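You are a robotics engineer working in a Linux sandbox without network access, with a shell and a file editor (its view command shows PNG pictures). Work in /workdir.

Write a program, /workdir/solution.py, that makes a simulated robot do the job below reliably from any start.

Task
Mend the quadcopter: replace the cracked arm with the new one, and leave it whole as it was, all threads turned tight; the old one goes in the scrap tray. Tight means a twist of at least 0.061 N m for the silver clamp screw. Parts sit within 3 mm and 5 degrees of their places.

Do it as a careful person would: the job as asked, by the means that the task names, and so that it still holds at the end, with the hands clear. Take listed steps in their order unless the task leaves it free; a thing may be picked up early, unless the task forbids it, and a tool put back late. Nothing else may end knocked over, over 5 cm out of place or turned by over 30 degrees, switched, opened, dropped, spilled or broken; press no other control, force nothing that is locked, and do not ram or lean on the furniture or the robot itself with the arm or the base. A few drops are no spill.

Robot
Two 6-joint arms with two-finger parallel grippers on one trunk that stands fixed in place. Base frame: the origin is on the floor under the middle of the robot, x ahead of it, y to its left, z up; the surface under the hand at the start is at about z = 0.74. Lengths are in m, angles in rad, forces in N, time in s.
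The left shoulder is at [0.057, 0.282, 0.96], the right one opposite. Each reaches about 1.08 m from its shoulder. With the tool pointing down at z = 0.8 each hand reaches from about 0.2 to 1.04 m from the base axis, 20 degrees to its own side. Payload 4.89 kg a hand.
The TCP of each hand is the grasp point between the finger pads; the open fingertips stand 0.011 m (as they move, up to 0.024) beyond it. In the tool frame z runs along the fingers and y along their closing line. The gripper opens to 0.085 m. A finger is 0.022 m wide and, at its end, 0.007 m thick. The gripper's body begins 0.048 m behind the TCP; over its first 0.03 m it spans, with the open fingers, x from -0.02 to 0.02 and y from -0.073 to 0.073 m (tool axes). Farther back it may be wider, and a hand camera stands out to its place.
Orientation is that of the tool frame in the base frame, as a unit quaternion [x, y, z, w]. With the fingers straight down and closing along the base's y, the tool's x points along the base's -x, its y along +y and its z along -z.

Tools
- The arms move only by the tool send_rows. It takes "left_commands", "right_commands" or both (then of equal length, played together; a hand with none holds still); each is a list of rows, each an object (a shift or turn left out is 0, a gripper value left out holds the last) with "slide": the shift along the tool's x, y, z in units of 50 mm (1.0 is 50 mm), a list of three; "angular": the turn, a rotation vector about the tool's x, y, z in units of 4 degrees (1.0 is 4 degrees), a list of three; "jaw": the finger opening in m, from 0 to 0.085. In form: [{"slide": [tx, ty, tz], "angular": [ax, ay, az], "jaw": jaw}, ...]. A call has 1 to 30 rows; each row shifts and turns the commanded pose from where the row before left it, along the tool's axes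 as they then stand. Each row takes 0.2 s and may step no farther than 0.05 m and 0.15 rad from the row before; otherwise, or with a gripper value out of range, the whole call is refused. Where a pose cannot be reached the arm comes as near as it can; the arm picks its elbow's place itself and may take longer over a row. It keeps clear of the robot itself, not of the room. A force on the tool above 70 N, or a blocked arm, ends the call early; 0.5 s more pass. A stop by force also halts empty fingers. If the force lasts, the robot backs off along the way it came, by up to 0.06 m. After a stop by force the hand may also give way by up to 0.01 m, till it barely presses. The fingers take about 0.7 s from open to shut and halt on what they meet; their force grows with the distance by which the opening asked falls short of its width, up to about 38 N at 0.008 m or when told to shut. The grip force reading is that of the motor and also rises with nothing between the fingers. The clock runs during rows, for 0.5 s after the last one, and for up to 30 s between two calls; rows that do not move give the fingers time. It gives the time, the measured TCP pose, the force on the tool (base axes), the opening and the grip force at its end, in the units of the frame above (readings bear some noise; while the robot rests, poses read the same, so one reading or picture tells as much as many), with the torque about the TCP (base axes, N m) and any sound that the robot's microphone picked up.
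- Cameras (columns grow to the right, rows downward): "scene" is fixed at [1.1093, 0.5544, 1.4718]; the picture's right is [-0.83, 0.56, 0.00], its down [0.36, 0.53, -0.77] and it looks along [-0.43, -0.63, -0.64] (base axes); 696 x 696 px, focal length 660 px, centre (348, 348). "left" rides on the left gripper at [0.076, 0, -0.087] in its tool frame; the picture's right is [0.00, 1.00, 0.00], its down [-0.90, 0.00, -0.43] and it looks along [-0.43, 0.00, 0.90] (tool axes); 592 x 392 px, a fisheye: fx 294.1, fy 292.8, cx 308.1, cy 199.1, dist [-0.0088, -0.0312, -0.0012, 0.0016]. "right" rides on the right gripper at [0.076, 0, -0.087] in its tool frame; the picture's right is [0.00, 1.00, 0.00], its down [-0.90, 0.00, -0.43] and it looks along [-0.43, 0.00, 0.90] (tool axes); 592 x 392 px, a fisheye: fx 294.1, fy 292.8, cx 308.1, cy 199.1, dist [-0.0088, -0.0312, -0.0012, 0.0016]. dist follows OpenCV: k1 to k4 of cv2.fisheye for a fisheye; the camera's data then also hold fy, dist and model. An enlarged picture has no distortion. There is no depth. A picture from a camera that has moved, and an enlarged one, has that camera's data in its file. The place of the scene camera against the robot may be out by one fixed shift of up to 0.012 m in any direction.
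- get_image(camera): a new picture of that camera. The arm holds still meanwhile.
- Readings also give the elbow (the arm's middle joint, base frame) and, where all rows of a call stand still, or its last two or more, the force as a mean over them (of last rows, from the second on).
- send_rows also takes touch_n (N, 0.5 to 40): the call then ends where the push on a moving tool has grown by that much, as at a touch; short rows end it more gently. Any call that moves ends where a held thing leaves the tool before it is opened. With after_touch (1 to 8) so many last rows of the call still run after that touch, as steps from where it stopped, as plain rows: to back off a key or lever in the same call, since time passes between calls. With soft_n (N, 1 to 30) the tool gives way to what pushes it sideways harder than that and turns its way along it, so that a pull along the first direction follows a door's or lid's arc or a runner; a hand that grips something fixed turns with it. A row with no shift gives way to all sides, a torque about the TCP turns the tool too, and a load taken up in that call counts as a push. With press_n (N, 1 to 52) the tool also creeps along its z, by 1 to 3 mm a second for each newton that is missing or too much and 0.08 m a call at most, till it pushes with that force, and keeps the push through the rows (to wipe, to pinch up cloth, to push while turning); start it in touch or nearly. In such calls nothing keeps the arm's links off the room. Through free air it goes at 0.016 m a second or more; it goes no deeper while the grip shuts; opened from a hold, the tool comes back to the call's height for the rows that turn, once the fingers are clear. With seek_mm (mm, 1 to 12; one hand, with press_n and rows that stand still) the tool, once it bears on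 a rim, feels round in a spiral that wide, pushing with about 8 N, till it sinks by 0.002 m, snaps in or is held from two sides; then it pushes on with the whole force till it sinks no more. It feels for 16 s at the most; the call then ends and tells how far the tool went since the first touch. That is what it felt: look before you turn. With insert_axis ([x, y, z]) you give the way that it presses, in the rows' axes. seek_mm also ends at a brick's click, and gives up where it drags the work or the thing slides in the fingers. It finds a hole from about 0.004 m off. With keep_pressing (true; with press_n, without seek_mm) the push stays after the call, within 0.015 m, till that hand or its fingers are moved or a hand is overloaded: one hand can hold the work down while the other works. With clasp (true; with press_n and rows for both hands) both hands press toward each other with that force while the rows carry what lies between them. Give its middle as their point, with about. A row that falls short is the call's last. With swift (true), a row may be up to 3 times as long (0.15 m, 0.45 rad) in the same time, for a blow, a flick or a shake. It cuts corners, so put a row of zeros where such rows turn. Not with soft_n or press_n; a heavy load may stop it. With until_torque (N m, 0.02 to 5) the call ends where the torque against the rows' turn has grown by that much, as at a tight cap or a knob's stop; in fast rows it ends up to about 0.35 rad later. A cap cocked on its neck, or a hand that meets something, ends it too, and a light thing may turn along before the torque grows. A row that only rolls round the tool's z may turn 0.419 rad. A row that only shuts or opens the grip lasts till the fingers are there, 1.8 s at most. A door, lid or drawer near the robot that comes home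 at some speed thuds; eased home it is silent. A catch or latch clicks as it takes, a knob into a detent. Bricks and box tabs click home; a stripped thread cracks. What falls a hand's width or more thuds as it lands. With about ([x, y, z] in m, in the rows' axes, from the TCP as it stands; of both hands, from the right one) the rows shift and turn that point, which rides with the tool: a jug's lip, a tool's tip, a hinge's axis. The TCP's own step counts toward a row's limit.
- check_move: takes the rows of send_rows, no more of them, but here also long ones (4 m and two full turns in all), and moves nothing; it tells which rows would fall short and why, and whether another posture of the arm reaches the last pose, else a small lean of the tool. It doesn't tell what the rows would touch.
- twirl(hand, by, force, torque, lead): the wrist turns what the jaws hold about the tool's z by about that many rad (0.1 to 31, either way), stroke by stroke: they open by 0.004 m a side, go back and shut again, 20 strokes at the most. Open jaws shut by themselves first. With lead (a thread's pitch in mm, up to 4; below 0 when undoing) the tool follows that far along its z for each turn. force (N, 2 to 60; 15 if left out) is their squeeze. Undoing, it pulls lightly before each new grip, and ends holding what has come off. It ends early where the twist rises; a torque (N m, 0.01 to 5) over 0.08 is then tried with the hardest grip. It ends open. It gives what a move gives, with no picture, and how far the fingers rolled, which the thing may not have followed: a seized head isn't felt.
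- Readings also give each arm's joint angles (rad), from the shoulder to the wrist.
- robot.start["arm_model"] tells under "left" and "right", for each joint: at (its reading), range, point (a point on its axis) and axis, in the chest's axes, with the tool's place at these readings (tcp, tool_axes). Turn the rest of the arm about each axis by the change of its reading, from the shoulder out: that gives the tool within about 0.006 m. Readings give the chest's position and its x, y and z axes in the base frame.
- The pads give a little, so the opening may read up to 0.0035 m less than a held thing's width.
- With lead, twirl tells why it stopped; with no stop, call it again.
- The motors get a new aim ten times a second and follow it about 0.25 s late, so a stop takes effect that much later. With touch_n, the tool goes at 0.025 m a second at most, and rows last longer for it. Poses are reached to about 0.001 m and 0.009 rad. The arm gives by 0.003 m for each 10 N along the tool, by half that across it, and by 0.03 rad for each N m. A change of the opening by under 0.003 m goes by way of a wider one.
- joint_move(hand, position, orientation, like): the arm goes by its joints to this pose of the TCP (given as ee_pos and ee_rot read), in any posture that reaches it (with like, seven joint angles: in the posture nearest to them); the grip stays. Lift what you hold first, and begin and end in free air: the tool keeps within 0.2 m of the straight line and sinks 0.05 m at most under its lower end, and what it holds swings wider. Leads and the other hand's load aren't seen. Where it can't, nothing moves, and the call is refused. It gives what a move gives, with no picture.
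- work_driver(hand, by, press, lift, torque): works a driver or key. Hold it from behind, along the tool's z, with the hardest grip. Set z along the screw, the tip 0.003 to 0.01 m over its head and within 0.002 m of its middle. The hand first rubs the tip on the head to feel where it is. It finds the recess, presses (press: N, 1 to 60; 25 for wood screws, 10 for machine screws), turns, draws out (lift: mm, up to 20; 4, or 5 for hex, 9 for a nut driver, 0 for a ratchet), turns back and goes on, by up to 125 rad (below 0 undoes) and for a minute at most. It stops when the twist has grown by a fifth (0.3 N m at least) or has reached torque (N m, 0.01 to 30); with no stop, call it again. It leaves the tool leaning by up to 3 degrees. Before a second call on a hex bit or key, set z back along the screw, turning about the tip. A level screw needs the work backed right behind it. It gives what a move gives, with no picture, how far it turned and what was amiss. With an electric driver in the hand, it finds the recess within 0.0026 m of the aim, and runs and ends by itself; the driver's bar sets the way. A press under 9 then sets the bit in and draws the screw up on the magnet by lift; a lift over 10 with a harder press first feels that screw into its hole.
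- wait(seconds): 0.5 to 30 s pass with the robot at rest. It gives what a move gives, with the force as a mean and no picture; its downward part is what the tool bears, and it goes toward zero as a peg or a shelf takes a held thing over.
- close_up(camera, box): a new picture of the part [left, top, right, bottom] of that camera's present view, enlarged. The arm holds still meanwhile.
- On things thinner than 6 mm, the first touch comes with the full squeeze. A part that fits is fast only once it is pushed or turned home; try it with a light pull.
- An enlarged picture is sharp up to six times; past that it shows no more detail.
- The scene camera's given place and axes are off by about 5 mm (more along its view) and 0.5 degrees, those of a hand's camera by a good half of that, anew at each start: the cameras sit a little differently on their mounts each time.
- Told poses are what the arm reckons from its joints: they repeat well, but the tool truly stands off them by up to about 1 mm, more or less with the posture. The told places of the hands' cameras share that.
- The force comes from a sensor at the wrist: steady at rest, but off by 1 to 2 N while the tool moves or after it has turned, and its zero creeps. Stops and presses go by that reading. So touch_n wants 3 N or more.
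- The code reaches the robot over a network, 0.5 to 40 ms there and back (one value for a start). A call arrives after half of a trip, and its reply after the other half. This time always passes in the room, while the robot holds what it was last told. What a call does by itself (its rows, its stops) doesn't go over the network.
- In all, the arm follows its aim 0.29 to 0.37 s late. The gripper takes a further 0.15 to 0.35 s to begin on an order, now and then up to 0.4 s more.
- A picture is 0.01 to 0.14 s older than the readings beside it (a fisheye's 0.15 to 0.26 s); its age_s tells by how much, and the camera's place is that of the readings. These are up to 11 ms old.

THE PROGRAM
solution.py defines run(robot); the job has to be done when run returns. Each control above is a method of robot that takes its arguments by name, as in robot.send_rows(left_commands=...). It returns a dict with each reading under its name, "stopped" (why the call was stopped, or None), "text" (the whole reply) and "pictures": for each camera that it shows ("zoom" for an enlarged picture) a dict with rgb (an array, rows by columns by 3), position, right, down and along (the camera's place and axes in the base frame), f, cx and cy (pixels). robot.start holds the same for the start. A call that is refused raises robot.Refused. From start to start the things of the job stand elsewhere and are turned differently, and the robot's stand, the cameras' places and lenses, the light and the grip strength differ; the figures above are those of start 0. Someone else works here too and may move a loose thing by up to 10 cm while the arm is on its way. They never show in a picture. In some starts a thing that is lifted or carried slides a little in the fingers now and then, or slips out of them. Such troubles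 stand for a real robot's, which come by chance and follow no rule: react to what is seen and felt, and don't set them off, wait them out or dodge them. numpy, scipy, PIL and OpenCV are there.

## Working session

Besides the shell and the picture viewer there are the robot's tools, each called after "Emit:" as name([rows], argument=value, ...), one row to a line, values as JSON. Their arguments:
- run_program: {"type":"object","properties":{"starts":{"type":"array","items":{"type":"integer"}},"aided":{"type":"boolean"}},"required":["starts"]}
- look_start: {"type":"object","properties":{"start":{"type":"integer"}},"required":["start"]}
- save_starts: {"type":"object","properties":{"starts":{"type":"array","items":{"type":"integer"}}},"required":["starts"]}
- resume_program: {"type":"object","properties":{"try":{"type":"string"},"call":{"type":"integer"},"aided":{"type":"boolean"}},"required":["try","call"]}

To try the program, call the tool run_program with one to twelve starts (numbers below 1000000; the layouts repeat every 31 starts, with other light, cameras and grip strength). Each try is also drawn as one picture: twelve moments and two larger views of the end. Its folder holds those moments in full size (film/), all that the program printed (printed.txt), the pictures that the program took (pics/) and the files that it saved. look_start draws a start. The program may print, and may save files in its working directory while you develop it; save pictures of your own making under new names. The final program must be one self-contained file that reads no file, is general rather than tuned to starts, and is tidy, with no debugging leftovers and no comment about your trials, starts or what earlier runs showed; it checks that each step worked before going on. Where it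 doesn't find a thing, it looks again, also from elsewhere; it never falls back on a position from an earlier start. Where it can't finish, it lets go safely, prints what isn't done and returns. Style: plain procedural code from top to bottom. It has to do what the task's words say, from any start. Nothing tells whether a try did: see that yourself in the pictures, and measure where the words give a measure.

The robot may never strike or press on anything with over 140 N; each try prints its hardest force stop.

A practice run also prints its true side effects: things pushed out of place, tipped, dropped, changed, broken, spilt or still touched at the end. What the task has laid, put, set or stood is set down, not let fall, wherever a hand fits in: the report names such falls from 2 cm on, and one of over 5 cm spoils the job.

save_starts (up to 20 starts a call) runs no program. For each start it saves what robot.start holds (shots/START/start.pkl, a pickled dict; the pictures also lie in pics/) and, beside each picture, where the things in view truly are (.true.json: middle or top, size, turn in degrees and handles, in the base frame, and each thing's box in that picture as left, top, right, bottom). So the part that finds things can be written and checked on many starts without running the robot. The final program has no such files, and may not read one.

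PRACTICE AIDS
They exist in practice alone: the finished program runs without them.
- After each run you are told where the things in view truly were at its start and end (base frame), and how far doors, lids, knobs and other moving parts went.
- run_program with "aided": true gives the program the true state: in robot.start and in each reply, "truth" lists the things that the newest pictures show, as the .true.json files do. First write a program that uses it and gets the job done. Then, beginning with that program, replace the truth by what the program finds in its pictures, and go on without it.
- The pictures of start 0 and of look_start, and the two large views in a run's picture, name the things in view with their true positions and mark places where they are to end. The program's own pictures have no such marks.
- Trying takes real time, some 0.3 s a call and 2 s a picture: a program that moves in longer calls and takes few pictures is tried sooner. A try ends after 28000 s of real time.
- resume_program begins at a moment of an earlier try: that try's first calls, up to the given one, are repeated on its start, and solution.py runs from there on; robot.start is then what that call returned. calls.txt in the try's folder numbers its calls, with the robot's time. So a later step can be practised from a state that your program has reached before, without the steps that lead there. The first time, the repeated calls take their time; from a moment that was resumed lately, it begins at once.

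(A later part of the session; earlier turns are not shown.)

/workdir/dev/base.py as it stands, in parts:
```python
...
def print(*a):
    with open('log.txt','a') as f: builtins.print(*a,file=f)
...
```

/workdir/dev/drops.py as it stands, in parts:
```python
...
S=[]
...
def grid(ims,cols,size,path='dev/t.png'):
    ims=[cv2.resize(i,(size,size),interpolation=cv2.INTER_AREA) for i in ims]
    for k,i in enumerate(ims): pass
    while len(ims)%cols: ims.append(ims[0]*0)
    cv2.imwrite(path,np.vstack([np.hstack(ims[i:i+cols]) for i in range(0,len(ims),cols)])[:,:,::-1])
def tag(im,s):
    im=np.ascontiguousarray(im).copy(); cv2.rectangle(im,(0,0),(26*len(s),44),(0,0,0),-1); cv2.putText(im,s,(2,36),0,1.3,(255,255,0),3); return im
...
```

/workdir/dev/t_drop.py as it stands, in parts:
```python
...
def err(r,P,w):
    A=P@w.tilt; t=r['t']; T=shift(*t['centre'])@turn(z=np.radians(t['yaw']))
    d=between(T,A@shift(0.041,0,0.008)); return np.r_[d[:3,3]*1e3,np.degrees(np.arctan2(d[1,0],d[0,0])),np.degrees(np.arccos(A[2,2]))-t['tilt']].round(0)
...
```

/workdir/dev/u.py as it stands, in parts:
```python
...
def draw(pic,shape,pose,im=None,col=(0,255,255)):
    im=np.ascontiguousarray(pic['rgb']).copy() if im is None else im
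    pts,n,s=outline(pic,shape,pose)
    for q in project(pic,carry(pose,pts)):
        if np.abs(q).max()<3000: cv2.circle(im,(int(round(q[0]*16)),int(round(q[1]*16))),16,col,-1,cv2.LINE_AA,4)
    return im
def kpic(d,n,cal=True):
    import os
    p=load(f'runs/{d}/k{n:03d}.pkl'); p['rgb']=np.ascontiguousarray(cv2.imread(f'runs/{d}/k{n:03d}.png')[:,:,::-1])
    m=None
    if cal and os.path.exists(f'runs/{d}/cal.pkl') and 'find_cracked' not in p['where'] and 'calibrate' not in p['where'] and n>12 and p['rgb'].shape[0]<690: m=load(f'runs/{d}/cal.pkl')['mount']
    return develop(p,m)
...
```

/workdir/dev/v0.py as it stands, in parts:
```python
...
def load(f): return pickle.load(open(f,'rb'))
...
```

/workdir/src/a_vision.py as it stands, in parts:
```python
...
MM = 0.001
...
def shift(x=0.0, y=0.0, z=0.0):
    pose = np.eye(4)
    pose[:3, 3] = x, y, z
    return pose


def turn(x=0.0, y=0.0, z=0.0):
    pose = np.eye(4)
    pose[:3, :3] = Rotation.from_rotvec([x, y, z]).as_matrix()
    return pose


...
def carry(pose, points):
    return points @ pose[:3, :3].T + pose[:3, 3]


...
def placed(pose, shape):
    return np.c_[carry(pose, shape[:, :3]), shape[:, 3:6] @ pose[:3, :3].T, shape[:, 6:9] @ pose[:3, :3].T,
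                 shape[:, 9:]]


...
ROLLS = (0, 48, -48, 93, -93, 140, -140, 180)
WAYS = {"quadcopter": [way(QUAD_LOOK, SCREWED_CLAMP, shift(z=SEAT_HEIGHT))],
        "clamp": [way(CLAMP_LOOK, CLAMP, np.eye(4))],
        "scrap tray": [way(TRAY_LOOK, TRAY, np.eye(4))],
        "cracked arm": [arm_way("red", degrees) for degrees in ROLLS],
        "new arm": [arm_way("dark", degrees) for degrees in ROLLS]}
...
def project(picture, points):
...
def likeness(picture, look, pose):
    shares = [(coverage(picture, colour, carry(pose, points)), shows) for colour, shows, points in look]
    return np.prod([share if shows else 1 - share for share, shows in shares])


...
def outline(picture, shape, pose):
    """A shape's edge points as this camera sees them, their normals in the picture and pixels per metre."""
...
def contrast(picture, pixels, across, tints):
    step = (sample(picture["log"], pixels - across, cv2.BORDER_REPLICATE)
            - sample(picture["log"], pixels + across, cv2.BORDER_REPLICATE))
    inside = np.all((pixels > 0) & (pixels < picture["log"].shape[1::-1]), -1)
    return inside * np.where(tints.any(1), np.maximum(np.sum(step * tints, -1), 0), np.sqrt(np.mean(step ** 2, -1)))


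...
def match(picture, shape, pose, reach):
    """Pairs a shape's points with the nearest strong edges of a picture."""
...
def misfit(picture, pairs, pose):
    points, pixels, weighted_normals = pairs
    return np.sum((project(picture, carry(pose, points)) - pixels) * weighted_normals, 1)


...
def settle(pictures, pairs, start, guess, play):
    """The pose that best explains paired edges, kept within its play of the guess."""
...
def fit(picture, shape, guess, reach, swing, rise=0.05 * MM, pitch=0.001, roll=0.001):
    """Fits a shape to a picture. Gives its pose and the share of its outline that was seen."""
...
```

```bash
cd /workdir; cat dev/hook.py dev/build.sh dev/ed.py dev/u.py dev/drops.py dev/t_drop.py dev/exp2.py dev/rep.py
```

```text
# ================= development hook (not part of the final program)
import pickle as _pk, sys as _sys, traceback as _tb
_S={'n':0,'truth':None,'k':0}
def _log(*a):
    with open('log.txt','a') as f: print(*a,file=f)
def _f(v,d=1): return '['+' '.join(f'{x:.{d}f}' for x in np.ravel(v))+']'
def _where():
    out=[];fr=_sys._getframe(2)
    while fr:
        n=fr.f_code.co_name
        if n=='run': break
        if n[0] not in '_<' and n not in('send','move'): out.append(n)
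        fr=fr.f_back
    return '/'.join(out[::-1][-3:])
def _true(t):
    T=shift(*t['centre'])@turn(z=np.radians(t['yaw'])); n=t['name']
    if 'clamp' in n: return T@shift(0,0,-0.0055)
    if 'quad' in n: return T@turn(z=-np.pi/4)@shift(0.069,0,-0.014)
    if 'arm' in n: return T@turn(y=-np.radians(t['tilt']))@shift(-0.041,0,-0.008)
    return T@shift(0,0,-0.015)
class _Robot:
    def __init__(s,r): s.r=r; s.start=r.start; s.Refused=r.Refused
    def __getattr__(s,name):
        def _call(**k):
            r=getattr(s.r,name)(**k); _S['n']+=1; h='right' if 'right_commands' in k else 'left'
            if 'left_ee_pos' in r:
                extra=[l[:75] for l in r['text'].split('\n') if not l.startswith(('left','right','chest','clock'))]
                _log(_S['n'],_where(),'t',r['clock'],'p',_f(np.array(r[h+'_ee_pos'])*1e3),'F',_f(r[h+'_ft_force']),'Tz',r[h+'_ft_torque'][2],'w',round(r[h+'_width']*1e3,1),'g',r[h+'_finger_force'],'j6',r[h+'_joint angles'][-1],{a:round(b,3) for a,b in k.items() if 'comm' not in a} or '',extra or '')
            else:
                for c,p in r['pictures'].items():
                    p['id']=_S['n']; p['truth']=r.get('truth'); p['where']=_where()
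                    q={a:b for a,b in p.items() if a!='rgb'}; _pk.dump(q,open(f"k{_S['n']:03d}.pkl",'wb')); cv2.imwrite(f"k{_S['n']:03d}.png",p['rgb'][:,:,::-1])
                tr=' '.join(f"{t['name'][:3]}{_f(np.array(t['centre'])*1e3,0)}/{t['yaw']:.0f}/{t['tilt']}" for t in r.get('truth') or [] if 'centre' in t and any(n in t['name'] for n in ('clamp','arm','quad','tray')))
                _log(_S['n'],_where(),'PIC',k['camera'],'TRUTH' if tr else '',tr)
            return r
        return _call
_fit0=fit
def _fit(picture,shape,guess,*a,**k):
    pose,share=_fit0(picture,shape,guess,*a,**k)
    name=next((n for n,v in globals().items() if v is shape),'SIDE' if len(shape)==len(ARM_SIDES)//2 else 'mixed' if len(shape)>40 else 'head')
    d=between(guess,pose); s=f"   fit {name} share {share:.2f} moved {_f(d[:3,3]*1e3)} {_f(np.degrees(rotvec(d)))} at {_f(pose[:3,3]*1e3)}"
    want={'TRAY':'tray','CLAMP':'red arm clamp','ARM':' arm','ARM_ROOT':' arm'}.get(name,'quadcopter')
    ts=[_true(t) for t in picture.get('truth') or [] if 'centre' in t and t['name'].endswith(want)]
    if ts:
        d=between(min(ts,key=lambda T:distance(T,pose)),pose); s+=f" ERR {_f(d[:3,3]*1e3)} {_f(np.degrees(rotvec(d)))}"
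    _log(s); _S['k']+=1
    with open('fits.pkl','ab') as f: _pk.dump(dict(id=picture.get('id'),name=name,shape=shape,guess=guess,pose=pose,share=share,a=a,k=k,where=picture.get('where')),f)
    return pose,share
fit=_fit
_search0=search
def _search(picture,look,*a,**k):
    T=_search0(picture,look,*a,**k); name=next((f'{n}{i}' for n,v in WAYS.items() for i,w in enumerate(v) if w.look is look),'?')
    _log('   search',name,None if T is None else f"{_f(T[:3,3]*1e3,0)} yaw {np.degrees(np.arctan2(T[1,0],T[0,0])):.0f} like {likeness(picture,look,T):.2f}")
    return T
search=_search
def _spy(name):
    f0=globals()[name]
    def _w(bot,*a,**k):
        r=f0(bot,*a,**k)
        s=f"{_f(r[:3,3]*1e3)} {_f(np.degrees(rotvec(r)))}" if isinstance(r,np.ndarray) and r.shape==(4,4) else r
        _log('   =>',name,s,f"mount {_f(bot.mount[:3,3]*1e3)} {_f(np.degrees(rotvec(bot.mount)),2)} seat {_f(bot.seat[:3,3]*1e3)}" if name in('calibrate_camera','feel_height') else '')
        if name=='feel_height': _pk.dump(dict(mount=bot.mount,seat=bot.seat),open('cal.pkl','wb'))
        return r
    globals()[name]=_w
for _n in ('calibrate_camera','feel_height','lifts_freely','feels_tight','head_is_down','in_hand','lower_onto_pin','is_seated','tray_is_at','pick_arm','grip_places'):
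    if _n in globals(): _spy(_n)
_run0=run
def run(robot):
    _run0(_Robot(robot))
#!/bin/sh
cd /workdir; cat src/a_vision.py src/b_motion.py src/c_job.py > src/final.py
if [ "$1" = final ]; then cp src/final.py solution.py; else cat src/final.py dev/hook.py > solution.py; fi
python -m pyflakes src/final.py 2>/dev/null; python -c "import ast;ast.parse(open('solution.py').read())"; wc -l src/final.py; awk 'length>120' src/final.py
def sub(p,*pairs):
    s=open(p).read()
    for a,b in zip(pairs[::2],pairs[1::2]):
        assert s.count(a)==1,(p,a,s.count(a))
        s=s.replace(a,b)
    open(p,'w').write(s)
def cut(p,a,b,new):
    s=open(p).read(); i=s.index(a); j=s.index(b,i) if b else len(s)
    open(p,'w').write(s[:i]+new+s[j:])
A,B,C='src/a_vision.py','src/b_motion.py','src/c_job.py'
import sys,pickle,glob,json,time,numpy as np,cv2
sys.path.insert(0,'/workdir/src')
from a_vision import *
from v0 import load,th,sheet,lab
np.set_printoptions(precision=2,suppress=True,linewidth=170)
def true_pose(t):
    T=shift(*t['centre'])@turn(z=np.radians(t['yaw']))
    n=t['name']
    if 'clamp' in n: return T@shift(0,0,-0.0055)
    if 'arm' in n: return T@turn(y=-np.radians(t['tilt']))@shift(-0.041,0,-0.008)
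    if 'tray' in n: return T@shift(0,0,-0.015)
    return T
def diff(A,B):
    d=between(A,B); return np.r_[d[:3,3]*1e3,np.degrees(rotvec(d))]
def draw(pic,shape,pose,im=None,col=(0,255,255)):
    im=np.ascontiguousarray(pic['rgb']).copy() if im is None else im
    pts,n,s=outline(pic,shape,pose)
    for q in project(pic,carry(pose,pts)):
        if np.abs(q).max()<3000: cv2.circle(im,(int(round(q[0]*16)),int(round(q[1]*16))),16,col,-1,cv2.LINE_AA,4)
    return im
def kpic(d,n,cal=True):
    import os
    p=load(f'runs/{d}/k{n:03d}.pkl'); p['rgb']=np.ascontiguousarray(cv2.imread(f'runs/{d}/k{n:03d}.png')[:,:,::-1])
    m=None
    if cal and os.path.exists(f'runs/{d}/cal.pkl') and 'find_cracked' not in p['where'] and 'calibrate' not in p['where'] and n>12 and p['rgb'].shape[0]<690: m=load(f'runs/{d}/cal.pkl')['mount']
    return develop(p,m)
def fits(d):
    out=[]
    with open(f'runs/{d}/fits.pkl','rb') as f:
        while True:
            try: out.append(pickle.load(f))
            except EOFError: return out
from u import *
S=[]
for d in sorted(glob.glob('runs/013_*/D.pkl'),key=lambda s:int(s.split('start')[1][:-6])):
    for r in load(d): r['run']=d.split('/')[1]; S.append(r)
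def grid(ims,cols,size,path='dev/t.png'):
    ims=[cv2.resize(i,(size,size),interpolation=cv2.INTER_AREA) for i in ims]
    for k,i in enumerate(ims): pass
    while len(ims)%cols: ims.append(ims[0]*0)
    cv2.imwrite(path,np.vstack([np.hstack(ims[i:i+cols]) for i in range(0,len(ims),cols)])[:,:,::-1])
def tag(im,s):
    im=np.ascontiguousarray(im).copy(); cv2.rectangle(im,(0,0),(26*len(s),44),(0,0,0),-1); cv2.putText(im,s,(2,36),0,1.3,(255,255,0),3); return im
if __name__=='__main__':
    print(len(S))
    grid([tag(kpic(r['run'],r['ids'][4])['rgb'][40:-40,40:-40],f"{k} t{r['t']['tilt']}") for k,r in enumerate(S)],9,215)
from drops import *
import a_vision as V
from multiprocessing import Pool
def err(r,P,w):
    A=P@w.tilt; t=r['t']; T=shift(*t['centre'])@turn(z=np.radians(t['yaw']))
    d=between(T,A@shift(0.041,0,0.008)); return np.r_[d[:3,3]*1e3,np.degrees(np.arctan2(d[1,0],d[0,0])),np.degrees(np.arccos(A[2,2]))-t['tilt']].round(0)
def job(k):
    r=S[k]; p=[kpic(r['run'],i) for i in r['ids']]; seen=[]; t0=time.time()
    for ro,w in zip(ROLLS,WAYS[r['name']]):
        T=search(p[1],w.look,shift(z=r['table'])@w.resting,r['t']['centre'],0.2,r['avoid'])
        if T is not None: seen.append((likeness(p[1],w.look,T),T,w,ro))
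    seen.sort(key=lambda s:-s[0]); F=[]
    for L,T,w,ro in seen:
        P,s=fit(p[2],w.shape,T,0.012,0.15,rise=0.006,pitch=0.08); F.append((s*likeness(p[1],w.look,P),s,P,w,ro))
    if not F: return f'{k} none',None,None
    sc,s,P,w,ro=max(F,key=lambda f:f[0])
    out=f"{k} t{r['t']['tilt']} search {seen[0][3]} {seen[0][0]:.2f} {err(r,*seen[0][1:3])} fit {ro} {sc:.2f} {s:.2f} {err(r,P,w)}"
    return out,(P,ROLLS.index(ro)),tag(draw(p[2],w.shape,P)[90:-90,90:-90],str(k))
if __name__=='__main__':
    cv2.setNumThreads(1)
    R=Pool(2).map(job,range(len(S)))
    for o in R: print(' '.join(o[0].replace('.  ',' ').replace('. ',' ').split()))
    pickle.dump([o[1] for o in R],open('dev/coarse.pkl','wb'))
    grid([o[2] for o in R if o[2] is not None],9,215)

def _exp(robot):
    bot = SimpleNamespace(robot=robot, now=robot.start, hand="left", mount=np.eye(4), table=0.74, avoid=(), near=None)
    rng=np.random.default_rng(int(abs(robot.start['left_ee_pos'][0])*1e5)); U=rng.uniform
    find_cracked_arm(bot); undo_screws(bot); set_clamp_aside(bot)
    tray=find_tray(bot,None); lift_cracked_arm(bot); D=[]
    for name in ('cracked arm','new arm'):
        if name=='new arm':
            bot.near=front(bot); arm,lie=find_arm(bot,name); pick_arm(bot,arm,lie.shape)
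        for k in range(3):
            if not holds(bot): break
            if U()<0.72: spot=bot.seat@shift(U(0.04,0.075),U(-0.006,0.006),U(0.04,0.06))@turn(z=U(-0.1,0.2))
            else: spot=tray@shift(U(-0.04,0.04),rng.choice([-1,1])*U(0.02,0.05),0.08); spot=max((spot,tray@shift(0,-between(tray,spot)[1,3],0.08)),key=lambda T:-distance(T,front(bot)))@turn(z=U(-1.2,1.2))
            travel_near(bot,reachable(bot,raised(spot,0.01))); move(bot,reachable(bot,spot@turn(x=U(-0.15,0.15),y=U(0,0.25))))
            set_jaw(bot,0.03); rise(bot,0.05)
            p=survey(bot,spot[:3,3]); t=[t for t in p['truth'] if t['name']==name and 'centre' in t]
            if not t or t[0]['centre'][2]<0.7: break
            t=t[0]; _log('   REST',t); T=shift(*t['centre'])@turn(z=np.radians(t['yaw'])); A=T@shift(-0.041)
            ids=[p['id'],survey(bot,T[:3,3])['id'],zoom(bot,A,ARM,0.035)['id']]
            for dx in (0.16,0.07):
                travel(bot,reachable(bot,raised(A@shift(dx),bot.table+0.13-A[2,3])),jaw=0.036); ids.append(zoom(bot,A,ARM)['id'])
            D.append(dict(name=name,ids=ids,t=t,seat=bot.seat,avoid=bot.avoid,table=bot.table)); _pk.dump(D,open('D.pkl','wb'))
            for du in (0.01,0.0,0.02):
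                g=reachable(bot,T@shift(du,0,FINGERTIP-(0.017 if t['tilt']<45 else 0.004)))
                move(bot,raised(g,0.04),jaw=0.034); 
                if lower(bot,g): rise(bot,0.001)
                set_jaw(bot,0.0)
                if holds(bot) and reading(bot,'width')<0.019 and lifts_freely(bot,0.008,3.5): rise(bot,0.06); break
                set_jaw(bot,0.034); rise(bot,0.04)
        if holds(bot) and name=='cracked arm':
            down=reachable(bot,tray@shift(0,0,0.035)); carry_arm(bot,down); lower(bot,raised(down,-0.02)); release(bot,0.06)
def run(robot):
    try: _exp(_Robot(robot))
    except RuntimeError as e: print(e)
import pickle,glob,sys,re,numpy as np
for d in sorted(glob.glob(f'runs/{sys.argv[1]}_start*'),key=lambda s:int(s.split('start')[1])):
    hist=[]
    for f in sorted(glob.glob(d+'/k*.pkl')):
        p=pickle.load(open(f,'rb'))
        t=[(t['centre'][2],t['yaw']) for t in p['truth'] or [] if 'screw' in t['name']]
        if len(t)==2: hist.append(t)
    out=[]
    for i in (0,1):
        h=[t[i] for t in hist]; up=[k for k,(z,y) in enumerate(h) if z>0.7685]
        if up and up[-1]<len(h)-1: out.append([int((h[up[-1]][1]-y+90)%360-90) for z,y in h[up[-1]+1:]][::2])
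    L=open(d+'/log.txt').read()
    g=max(float(x) for x in re.findall(r' g ([\d.]+)',L))
    ev=' '.join(f"{n}:{L.count('=> '+n+' '+v)}" for n,v in (('lifts_freely','False'),('feels_tight','False'),('head_is_down','False'),('in_hand','None'),('is_seated','False'),('tray_is_at','False'),('pick_arm','None'),('calibrate_camera','False'),('feel_height','False')) if '=> '+n+' '+v in L)
    print(d[5:],'grip',g,'past seat',out,ev,'LEFT' if 'left the tool' in L else '',open(d+'/printed.txt').read().strip()[:60])
```

View /workdir/dev/t.png

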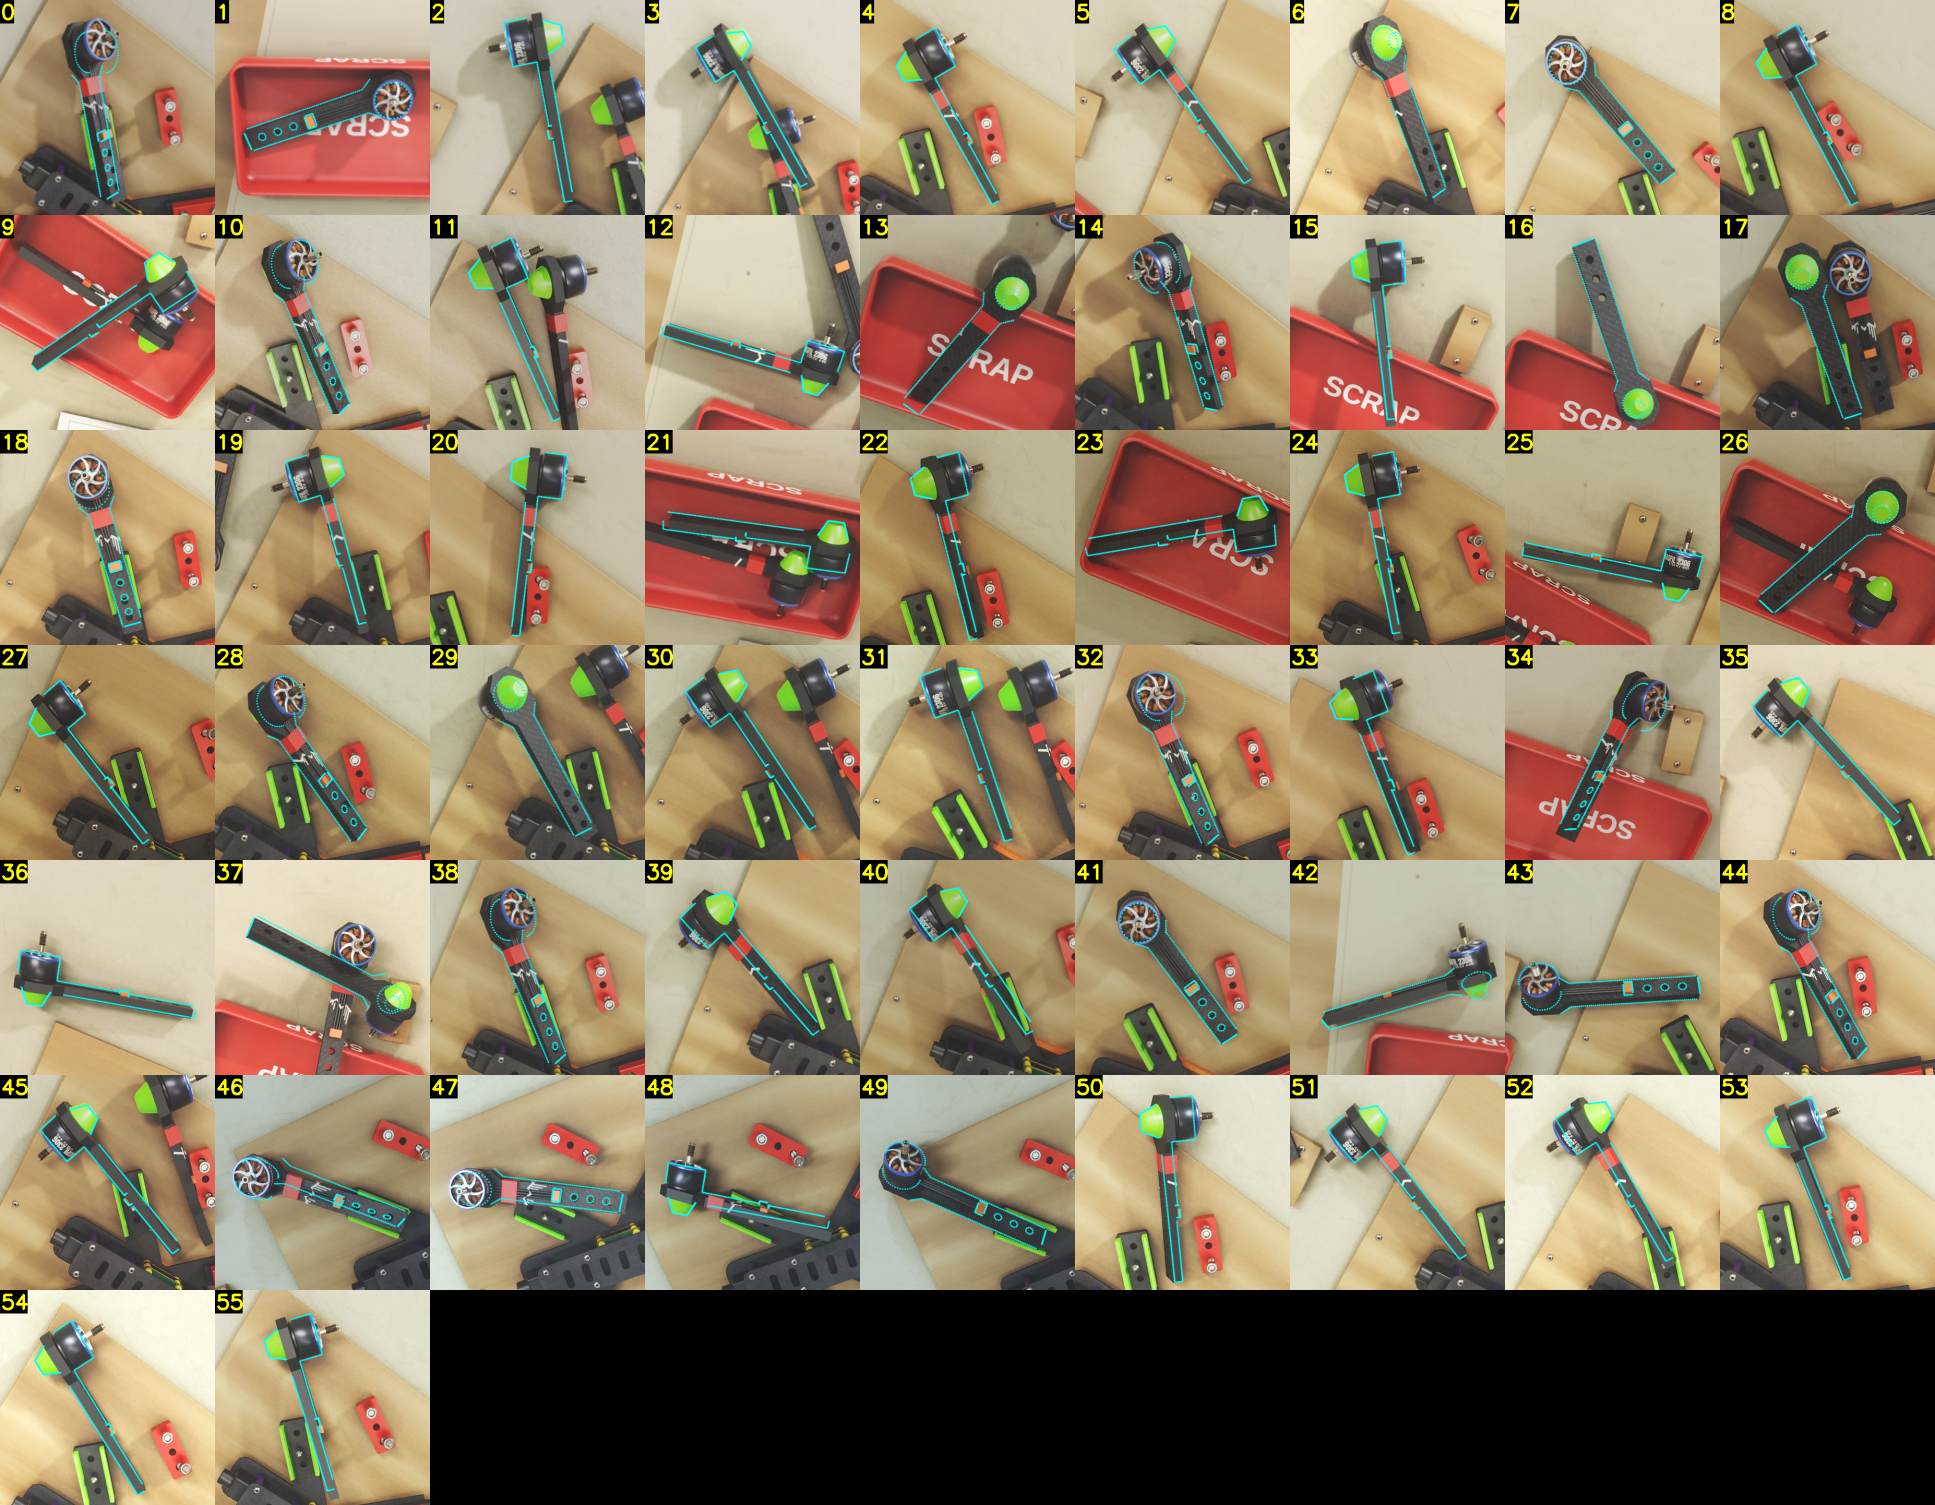

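```bash
cd /workdir; python - <<'E'
import sys; sys.path.insert(0,'dev')
from ed import *
E
cat > dev/t_ref.py <<'E'
from drops import *
from t_drop import err
from multiprocessing import Pool
C=load('dev/coarse.pkl')
def strength(pictures,shape,pose,blur):
    tot=0
    for p in pictures:
        pts,n,scale=outline(p,shape,pose)
        s=contrast(p,project(p,carry(pose,pts))[None],n*max(1.2,blur*scale),shape[:,10:])
        tot+=np.mean(s/(s+0.25))
    return tot/len(pictures)
def joint(pictures,shape,guess,play):
    pose=guess
    for near in (2.5*MM,1.2*MM,0.6*MM,0.4*MM):
        pairs=[match(p,shape,pose,near) for p in pictures]
        pose=settle(pictures,pairs,pose,guess,play)
    return pose,np.mean([np.sum(np.abs(misfit(p,f,pose))<2.5)/len(shape) for p,f in zip(pictures,pairs)])
def job(k):
    r=S[k]; p=[kpic(r['run'],i) for i in r['ids']]; P,wi=C[k]; W=WAYS[r['name']]; w=W[wi]; out=[]
    # A: single close view multi-start
    t0=time.time(); F=[]
    for h in (-0.008,0.004,0.016):
        for pi in (-0.17,0,0.17):
            G=raised(P,h)@shift(0.06)@turn(y=pi)@shift(-0.06)
            F.append(fit(p[4],w.shape,G,0.012,0.08,rise=0.006,pitch=0.08,roll=0.1))
    A,sa=max(F,key=lambda f:f[1]); ta=time.time()-t0; t0=time.time()
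    # B: then joint with the survey zoom and the other view
    pics=[p[3],p[4]]
    G=[joint(pics,w.shape,f[0],np.array([.05,.05,.01,.1,.1,1])) for f in F]
    B,sb=max(G,key=lambda f:f[1]); tb=time.time()-t0
    return f"{k} t{r['t']['tilt']} {ROLLS[wi]} A {sa:.2f} {err(r,A,w)} B {sb:.2f} {err(r,B,w)} {ta:.0f} {tb:.0f}",(err(r,P,w),err(r,A,w),err(r,B,w))
def raised(pose,by): return shift(z=by)@pose
if __name__=='__main__':
    cv2.setNumThreads(1)
    R=Pool(2).map(job,range(len(S)))
    for o in R: print(' '.join(o[0].replace('.  ',' ').replace('. ',' ').split()))
    E=np.abs(np.array([o[1] for o in R])); print(np.median(E,0)); print(np.percentile(E,90,axis=0)); print(E.max(0))
E
export OMP_NUM_THREADS=1 OPENBLAS_NUM_THREADS=1; time python dev/t_ref.py
```

```text
0 t47 48 A 0.47 [1 0 0 0 0.] B 0.30 [ 1 0 1 -0 -2.] 1 1
1 t6 0 A 0.72 [ 1 -0 -4 0 -5.] B 0.55 [ 1 -0 -3 0 -2.] 1 1
2 t90 -93 A 0.56 [-2 0 15 0 -2.] B 0.47 [ 1 -0 1 1 -7.] 2 1
3 t96 -93 A 0.61 [ 2 -0 -1 1 -7.] B 0.47 [ -2 -4 -27 3 -2.] 2 1
4 t92 93 A 0.66 [-1 0 1 -0 -5.] B 0.48 [ 0 0 -2 -0 -5.] 2 1
5 t90 -93 A 0.60 [-3 -1 0 1 -5.] B 0.40 [-5 -1 5 1 -5.] 2 1
6 t143 -140 A 0.54 [-0 -2 2 -0 2.] B 0.42 [-0 -2 1 -0 4.] 1 1
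7 t3 0 A 0.87 [-1 -1 1 -0 1.] B 0.61 [-1 -1 1 -0 0.] 1 1
8 t92 93 A 0.74 [-1 0 3 -0 -4.] B 0.58 [ 0 0 4 0 -3.] 2 1
9 t91 93 A 0.63 [ 0 1 1 -1 -3.] B 0.49 [ 1 1 4 -1 -4.] 2 1
10 t50 48 A 0.67 [ 1 2 -0 -0 -5.] B 0.47 [ 1 1 1 -0 -4.] 1 1
11 t95 93 A 0.51 [ 0 1 2 -0 -4.] B 0.49 [ 1 1 -2 -1 -4.] 2 1
12 t92 -93 A 0.51 [ 0 -0 0 0 1.] B 0.39 [ 1 0 2 -0 2.] 2 1
13 t164 180 A 0.65 [ 0 -2 1 0 -1.] B 0.41 [ 0 -1 1 0 1.] 1 1
14 t50 -48 A 0.55 [ 0 0 -1 -0 -1.] B 0.38 [ 0 1 -1 -0 0.] 1 1
15 t96 93 A 0.64 [-1 1 -8 -2 -8.] B 0.52 [-1 1 -2 -2 -7.] 2 1
16 t157 180 A 0.72 [-3 1 8 0 10.] B 0.51 [-0 -0 3 -0 3.] 1 1
17 t174 180 A 0.38 [ -0 -1 2 -1 -10.] B 0.29 [ 1 -0 2 -0 -1.] 1 1
18 t10 0 A 0.69 [-0 -1 -1 -0 -1.] B 0.44 [-0 -1 -0 -0 -1.] 1 1
19 t94 -93 A 0.46 [-4 0 11 1 -4.] B 0.39 [ 0 -2 -16 1 -7.] 2 1
20 t90 93 A 0.60 [-0 0 -2 -1 -4.] B 0.46 [ 1 -0 2 -0 -6.] 2 1
21 t92 93 A 0.61 [2 1 1 0 6.] B 0.47 [ 1 1 11 0 4.] 2 1
22 t112 93 A 0.40 [ -5 1 7 -1 -34.] B 0.35 [ -7 1 11 -1 -44.] 2 1
23 t92 93 A 0.56 [-4 -0 10 -1 3.] B 0.36 [-3 -0 4 -1 5.] 2 1
24 t93 93 A 0.50 [ 2 2 -10 -1 -4.] B 0.40 [-1 2 -5 -1 -4.] 2 1
25 t93 -93 A 0.81 [-3 -2 -8 1 -7.] B 0.58 [-0 -2 -1 0 -5.] 2 1
26 t172 180 A 0.72 [-1 -1 3 0 -6.] B 0.38 [-0 -1 3 0 -1.] 1 1
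27 t93 93 A 0.59 [ 4 2 -7 -1 -4.] B 0.52 [ 0 2 -3 -1 6.] 2 1
28 t53 48 A 0.62 [-0 1 5 -1 -5.] B 0.41 [ 0 1 2 -0 -5.] 1 1
29 t143 180 A 0.48 [ 0 -6 -2 0 29.] B 0.32 [ 0 -6 -2 1 28.] 1 1
30 t92 -93 A 0.57 [-5 1 11 0 -6.] B 0.48 [ 1 1 13 -1 -5.] 2 1
31 t92 -93 A 0.63 [-3 0 12 0 -2.] B 0.46 [-3 0 12 -0 -3.] 2 1
32 t21 48 A 0.54 [-1 -0 2 -0 7.] B 0.40 [-0 0 0 -0 4.] 2 1
33 t112 93 A 0.48 [ 8 5 -13 -0 -17.] B 0.31 [ 8 4 -9 0 -21.] 2 1
34 t46 48 A 0.73 [-1 1 1 -0 -1.] B 0.51 [-1 1 1 -0 -2.] 2 1
35 t92 -93 A 0.64 [ 3 -1 -4 0 -2.] B 0.51 [ 2 -1 -0 -0 -2.] 2 1
36 t92 93 A 0.72 [ 0 1 2 -1 -5.] B 0.52 [ 1 1 1 -0 -5.] 2 1
37 t112 180 A 0.37 [-0 12 -4 -0 52.] B 0.24 [-1 11 3 -0 57.] 1 1
38 t47 48 A 0.63 [-0 1 1 0 0.] B 0.41 [-0 2 1 0 -2.] 2 1
39 t108 -93 A 0.43 [ -8 2 13 2 -33.] B 0.31 [ -3 1 9 1 -36.] 2 1
40 t96 -93 A 0.49 [ -2 -2 -23 3 -5.] B 0.42 [ -2 -2 -24 3 -5.] 2 1
41 t6 0 A 0.90 [-0 1 1 -0 1.] B 0.64 [ 0 1 1 -0 0.] 1 1
42 t92 -140 A 0.50 [ 1 -8 -8 0 41.] B 0.39 [ 0 -8 -8 1 41.] 1 1
43 t51 48 A 0.77 [ 1 2 0 0 -4.] B 0.53 [ 1 2 1 0 -4.] 2 1
44 t50 48 A 0.67 [ 0 -0 1 -0 -5.] B 0.48 [ 0 -0 0 -0 -5.] 1 1
45 t93 -93 A 0.56 [-7 -1 1 1 -6.] B 0.41 [-0 -1 2 0 -5.] 2 1
46 t8 -48 A 0.30 [-0 5 3 -1 29.] B 0.20 [ 4 7 -21 -9 40.] 2 1
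47 t14 0 A 0.78 [ 1 -0 0 -0 -1.] B 0.51 [ 1 -0 0 -0 -1.] 2 1
48 t94 93 A 0.42 [ 4 1 -29 -0 1.] B 0.33 [ 4 2 -30 -1 5.] 2 1
49 t48 48 A 0.72 [ 1 1 0 0 -3.] B 0.50 [ 1 2 1 0 -5.] 2 1
50 t112 93 A 0.50 [-12 -2 25 -1 -35.] B 0.36 [ 2 3 -5 -1 -5.] 2 1
51 t90 -93 A 0.62 [-5 1 8 0 -9.] B 0.48 [ 2 1 11 -1 -6.] 2 1
52 t100 -93 A 0.53 [ 1 1 5 -0 -2.] B 0.51 [ 1 1 8 -0 -3.] 2 1
53 t92 93 A 0.69 [-0 1 1 -0 -4.] B 0.56 [ 1 1 -3 -0 -5.] 2 1
54 t92 93 A 0.73 [-0 1 1 -0 -4.] B 0.61 [1 1 1 0 6.] 2 1
55 t94 93 A 0.60 [-7 0 -3 -2 -9.] B 0.45 [ -3 1 -13 -2 -9.] 2 1
[[2.  1.  6.  1.  2. ]
 [1.  1.  2.  0.  4.5]
 [1.  1.  2.  0.  5. ]]
[[ 4.   3.5 17.   2.  19.5]
 [ 5.   2.  12.5  1.  29. ]
 [ 3.   3.5 13.   1.  24.5]]
[[ 9. 10. 23.  5. 66.]
 [12. 12. 29.  3. 52.]
 [ 8. 11. 30.  9. 57.]]
real	1m15.783s
user	2m20.782s
sys	0m4.284s
```

```bash
cd /workdir; python - <<'E'
import sys; sys.path.insert(0,'dev')
from drops import *
ims=[]
for k in (2,22,31,48,50,40):
    r=S[k]
    for j in (3,4): ims.append(tag(kpic(r['run'],r['ids'][j])['rgb'],f"{k}"))
grid(ims,4,480)
E
```

```text
(no output)
```

View /workdir/dev/t.png

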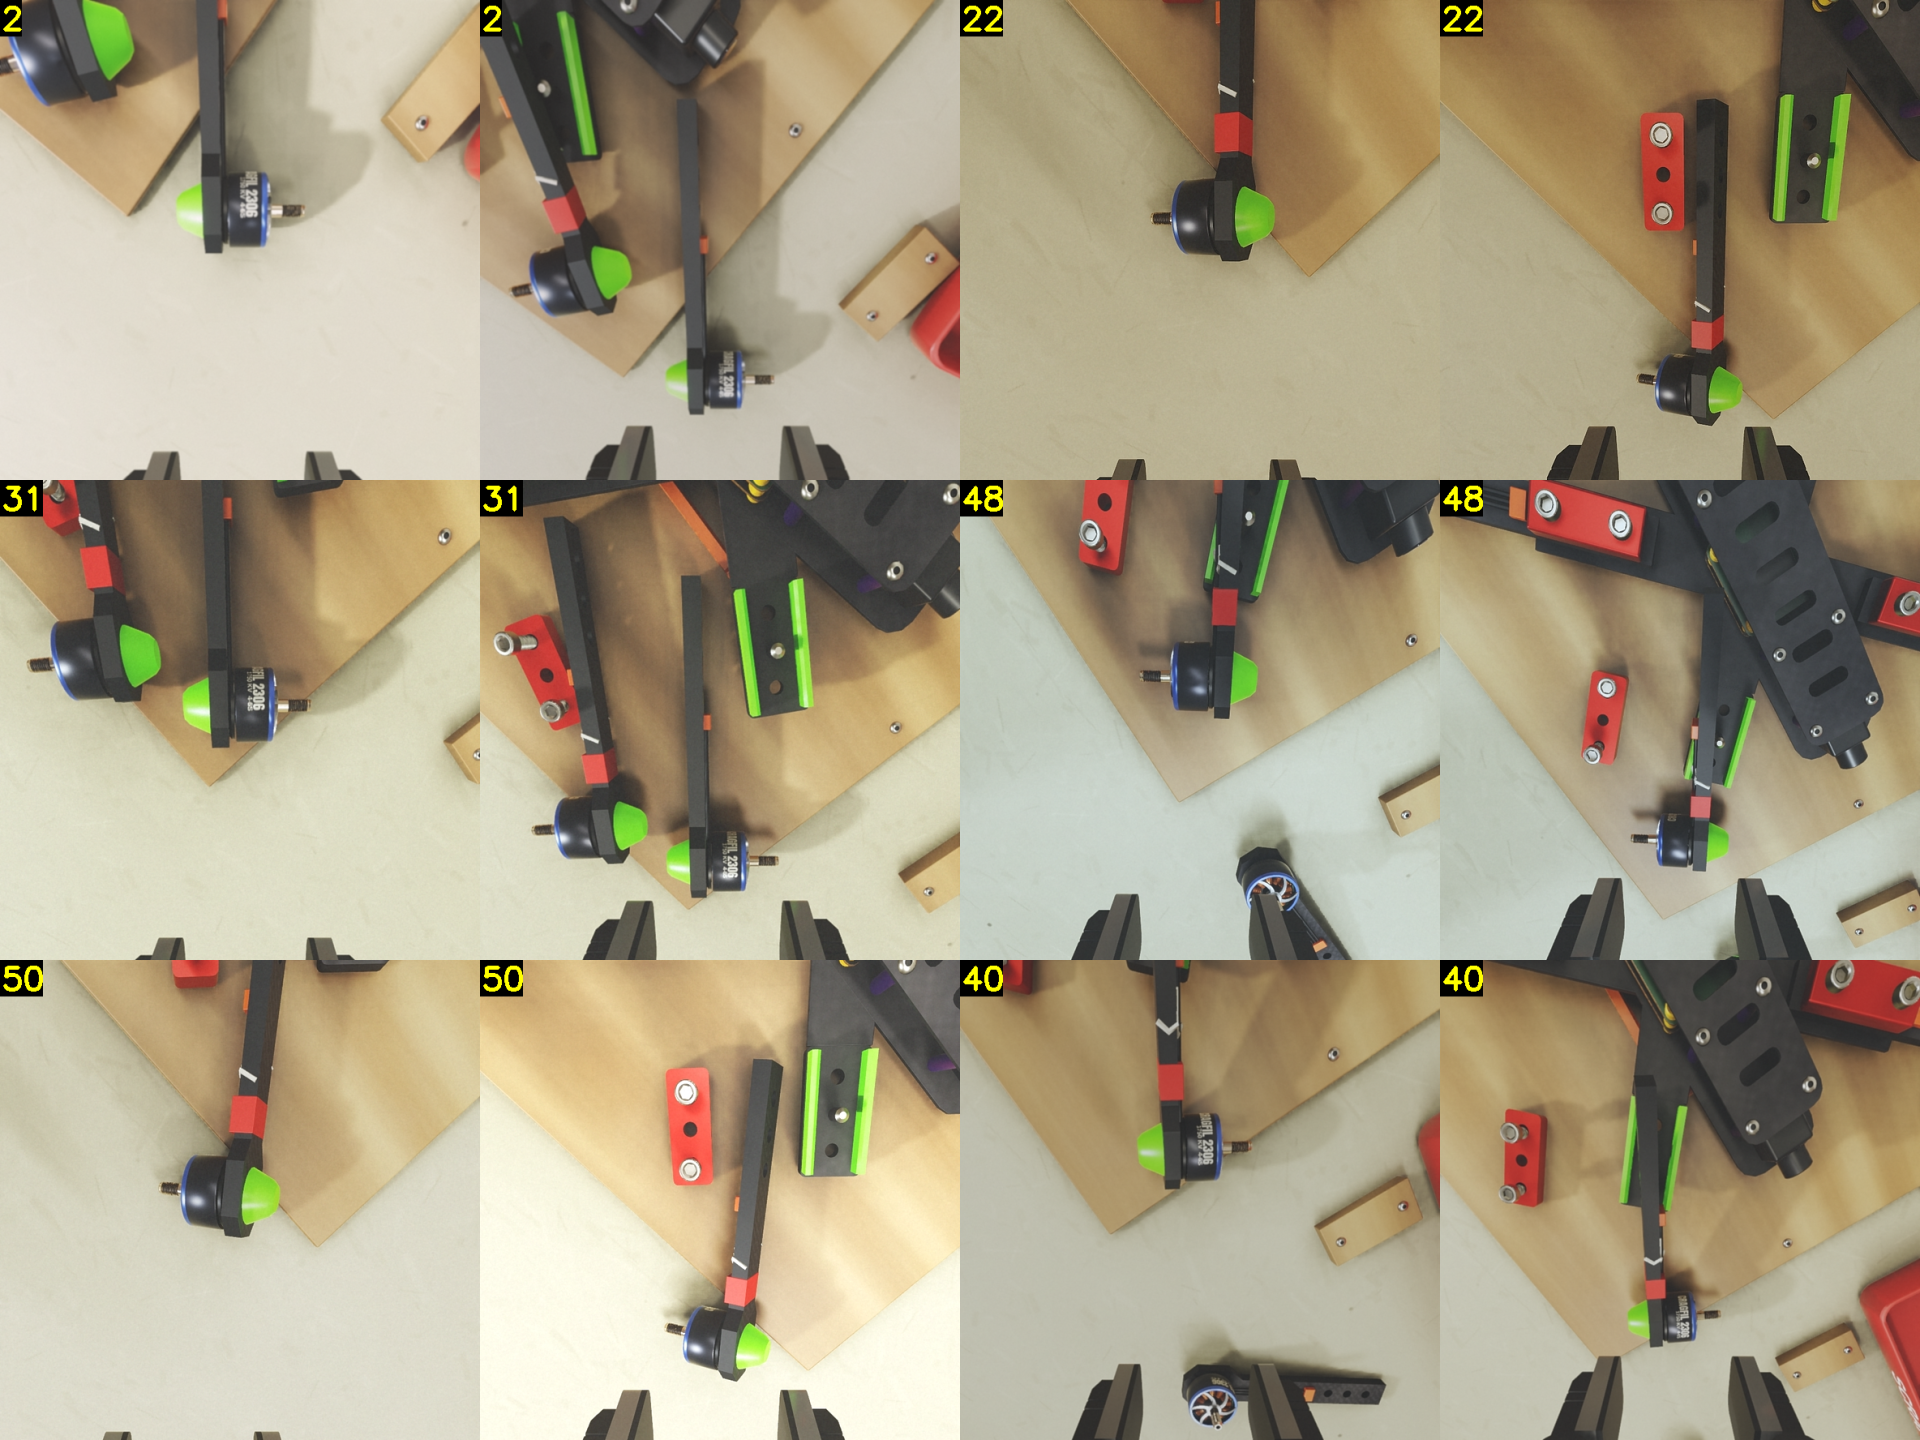

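```bash
cd /workdir; cat > dev/t_ref.py <<'E'
from drops import *
from t_drop import err
from multiprocessing import Pool
C=load('dev/coarse.pkl')
def raised(pose,by): return shift(z=by)@pose
def job(k):
    r=S[k]; p=[kpic(r['run'],i) for i in r['ids']]; P,wi=C[k]; W=WAYS[r['name']]; F=[]; t0=time.time()
    M=shift(0.09,0,-0.003); Mi=np.linalg.inv(M)
    m=(P@M)[:3,3]; yaw=np.arctan2(P[1,0],P[0,0])
    for ro,w in zip(ROLLS,W):
        sh=placed(Mi,w.shape)
        for pi in (-0.08,0.08,0.24):
            G=shift(m[0],m[1],r['table']+0.019)@turn(z=yaw)@turn(y=pi)
            A,s=fit(p[4],sh,G,0.012,0.08,rise=0.003,pitch=0.08,roll=0.1); A=A@Mi
            F.append((s,likeness(p[4],w.look,A),A,w,ro))
    s,L,A,w,ro=max(F,key=lambda f:f[0]); s2,L2,B,w2,ro2=max(F,key=lambda f:f[0]*f[1]**.5)
    return f"{k} t{r['t']['tilt']} {ROLLS[wi]} A {ro} {s:.2f} {L:.2f} {err(r,A,w)}"+('' if A is B else f" B {ro2} {s2:.2f} {L2:.2f} {err(r,B,w2)}"),(err(r,P,W[wi]),err(r,A,w),err(r,B,w2)),tag(draw(p[4],w.shape,A)[40:-40,40:-40],str(k))
if __name__=='__main__':
    cv2.setNumThreads(1)
    R=Pool(2).map(job,range(len(S)))
    for o in R:
        e=np.abs(o[1][1])
        if (e>[5,3,6,3,12]).any() or ' B ' in o[0] or float(o[0].split()[5])<0.45: print(' '.join(o[0].replace('.  ',' ').replace('. ',' ').split()))
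    E=np.abs(np.array([o[1] for o in R])); print(np.median(E,0)); print(np.percentile(E,90,axis=0)); print(E.max(0))
    grid([o[2] for o in R],9,215)
E
export OMP_NUM_THREADS=1 OPENBLAS_NUM_THREADS=1; time python dev/t_ref.py
```

```text
0 t47 48 A 48 0.49 0.08 [ 1 0 1 -0 -1.] B 48 0.29 0.39 [ 3 3 -14 -2 -2.]
2 t90 -93 A -93 0.54 0.62 [-1 0 19 -1 0.]
6 t143 -140 A -140 0.52 0.38 [ 2 -2 -1 -0 2.] B -140 0.51 0.40 [ 2 -2 -0 -0 2.]
9 t91 93 A -93 0.44 0.00 [ -3 24 -29 -1 5.] B 93 0.43 0.86 [13 0 -7 -1 -1.]
10 t50 48 A 48 0.66 0.11 [ 1 2 -0 -0 -4.] B 0 0.49 0.30 [ 1 9 1 -0 -45.]
13 t164 180 A -140 0.61 0.16 [ -2 5 -7 0 -20.] B 180 0.51 0.66 [ 3 -1 -7 0 10.]
15 t96 93 A 93 0.65 0.81 [ 1 1 -0 -1 -6.] B 93 0.63 0.89 [ -5 2 -13 -3 -10.]
16 t157 180 A 140 0.58 0.62 [ 0 -4 -5 -0 -10.]
17 t174 180 A 0 0.34 0.00 [ -0 0 11 0 -169.] B -140 0.32 0.38 [ 5 7 -10 1 -34.]
19 t94 -93 A -93 0.47 0.21 [ 1 0 10 -0 -3.]
21 t92 93 A 93 0.60 0.47 [2 1 1 0 6.] B 93 0.57 0.75 [-1 1 7 0 4.]
22 t112 93 A 140 0.54 0.74 [-1 1 4 1 24.]
24 t93 93 A 93 0.49 0.49 [ 1 2 -9 -1 -4.]
25 t93 -93 A -93 0.79 0.94 [-3 -2 -8 1 -7.]
26 t172 180 A 140 0.52 0.32 [ -2 -6 -10 -0 -22.] B 180 0.47 0.57 [ 3 -1 -7 -0 6.]
27 t93 93 A 93 0.49 0.65 [-2 0 14 0 -5.]
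30 t92 -93 A -93 0.59 0.63 [ 1 1 14 -1 -4.]
31 t92 -93 A -93 0.49 0.56 [ 0 -1 -1 1 -5.] B -93 0.46 0.65 [-2 1 19 -2 0.]
32 t21 48 A 48 0.55 0.09 [-0 0 -0 -0 8.] B 0 0.37 0.25 [ -0 5 -0 1 -12.]
33 t112 93 A -140 0.52 0.00 [-0 14 2 0 35.] B 93 0.35 0.77 [ 2 2 1 -0 -31.]
35 t92 -93 A -93 0.62 0.59 [ 1 -0 9 -1 5.] B -93 0.58 0.77 [-2 -1 -3 2 -5.]
37 t112 180 A 93 0.50 0.63 [ 2 -2 -9 -0 -15.]
38 t47 48 A 48 0.63 0.34 [-0 1 1 0 0.] B 48 0.55 0.48 [-0 1 1 0 -1.]
39 t108 -93 A -140 0.38 0.30 [-1 0 4 -1 33.] B -93 0.36 0.74 [ 3 -0 -6 1 -25.]
40 t96 -93 A -93 0.47 0.00 [ -1 -2 -25 3 -5.] B -93 0.43 0.08 [ 0 -1 -15 2 -4.]
45 t93 -93 A -93 0.50 0.79 [ 3 -3 -17 1 -2.]
48 t94 93 A 93 0.40 0.18 [ 4 1 -23 0 1.] B 93 0.39 0.21 [ 3 1 -13 0 -2.]
50 t112 93 A 140 0.46 0.40 [-1 1 2 1 24.] B 93 0.38 0.77 [ 2 3 1 0 -12.]
51 t90 -93 A -93 0.53 0.35 [-3 1 11 -1 -7.] B -93 0.50 0.51 [-2 1 17 -1 -4.]
52 t100 -93 A -93 0.50 0.21 [-2 2 16 -1 -7.] B -93 0.44 0.28 [ -1 1 3 -0 -16.]
55 t94 93 A 93 0.59 0.70 [ 3 1 -10 -1 -7.]
[[2. 1. 6. 1. 2.]
 [1. 1. 2. 0. 4.]
 [1. 1. 2. 0. 4.]]
[[ 4.   3.5 17.   2.  19.5]
 [ 2.5  2.5 15.   1.  21. ]
 [ 3.   3.  14.   1.  15.5]]
[[  9.  10.  23.   5.  66.]
 [  4.  24.  29.   3. 169.]
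 [ 13.   9.  19.   3.  45.]]
real	1m48.302s
user	3m28.088s
sys	0m5.921s
```

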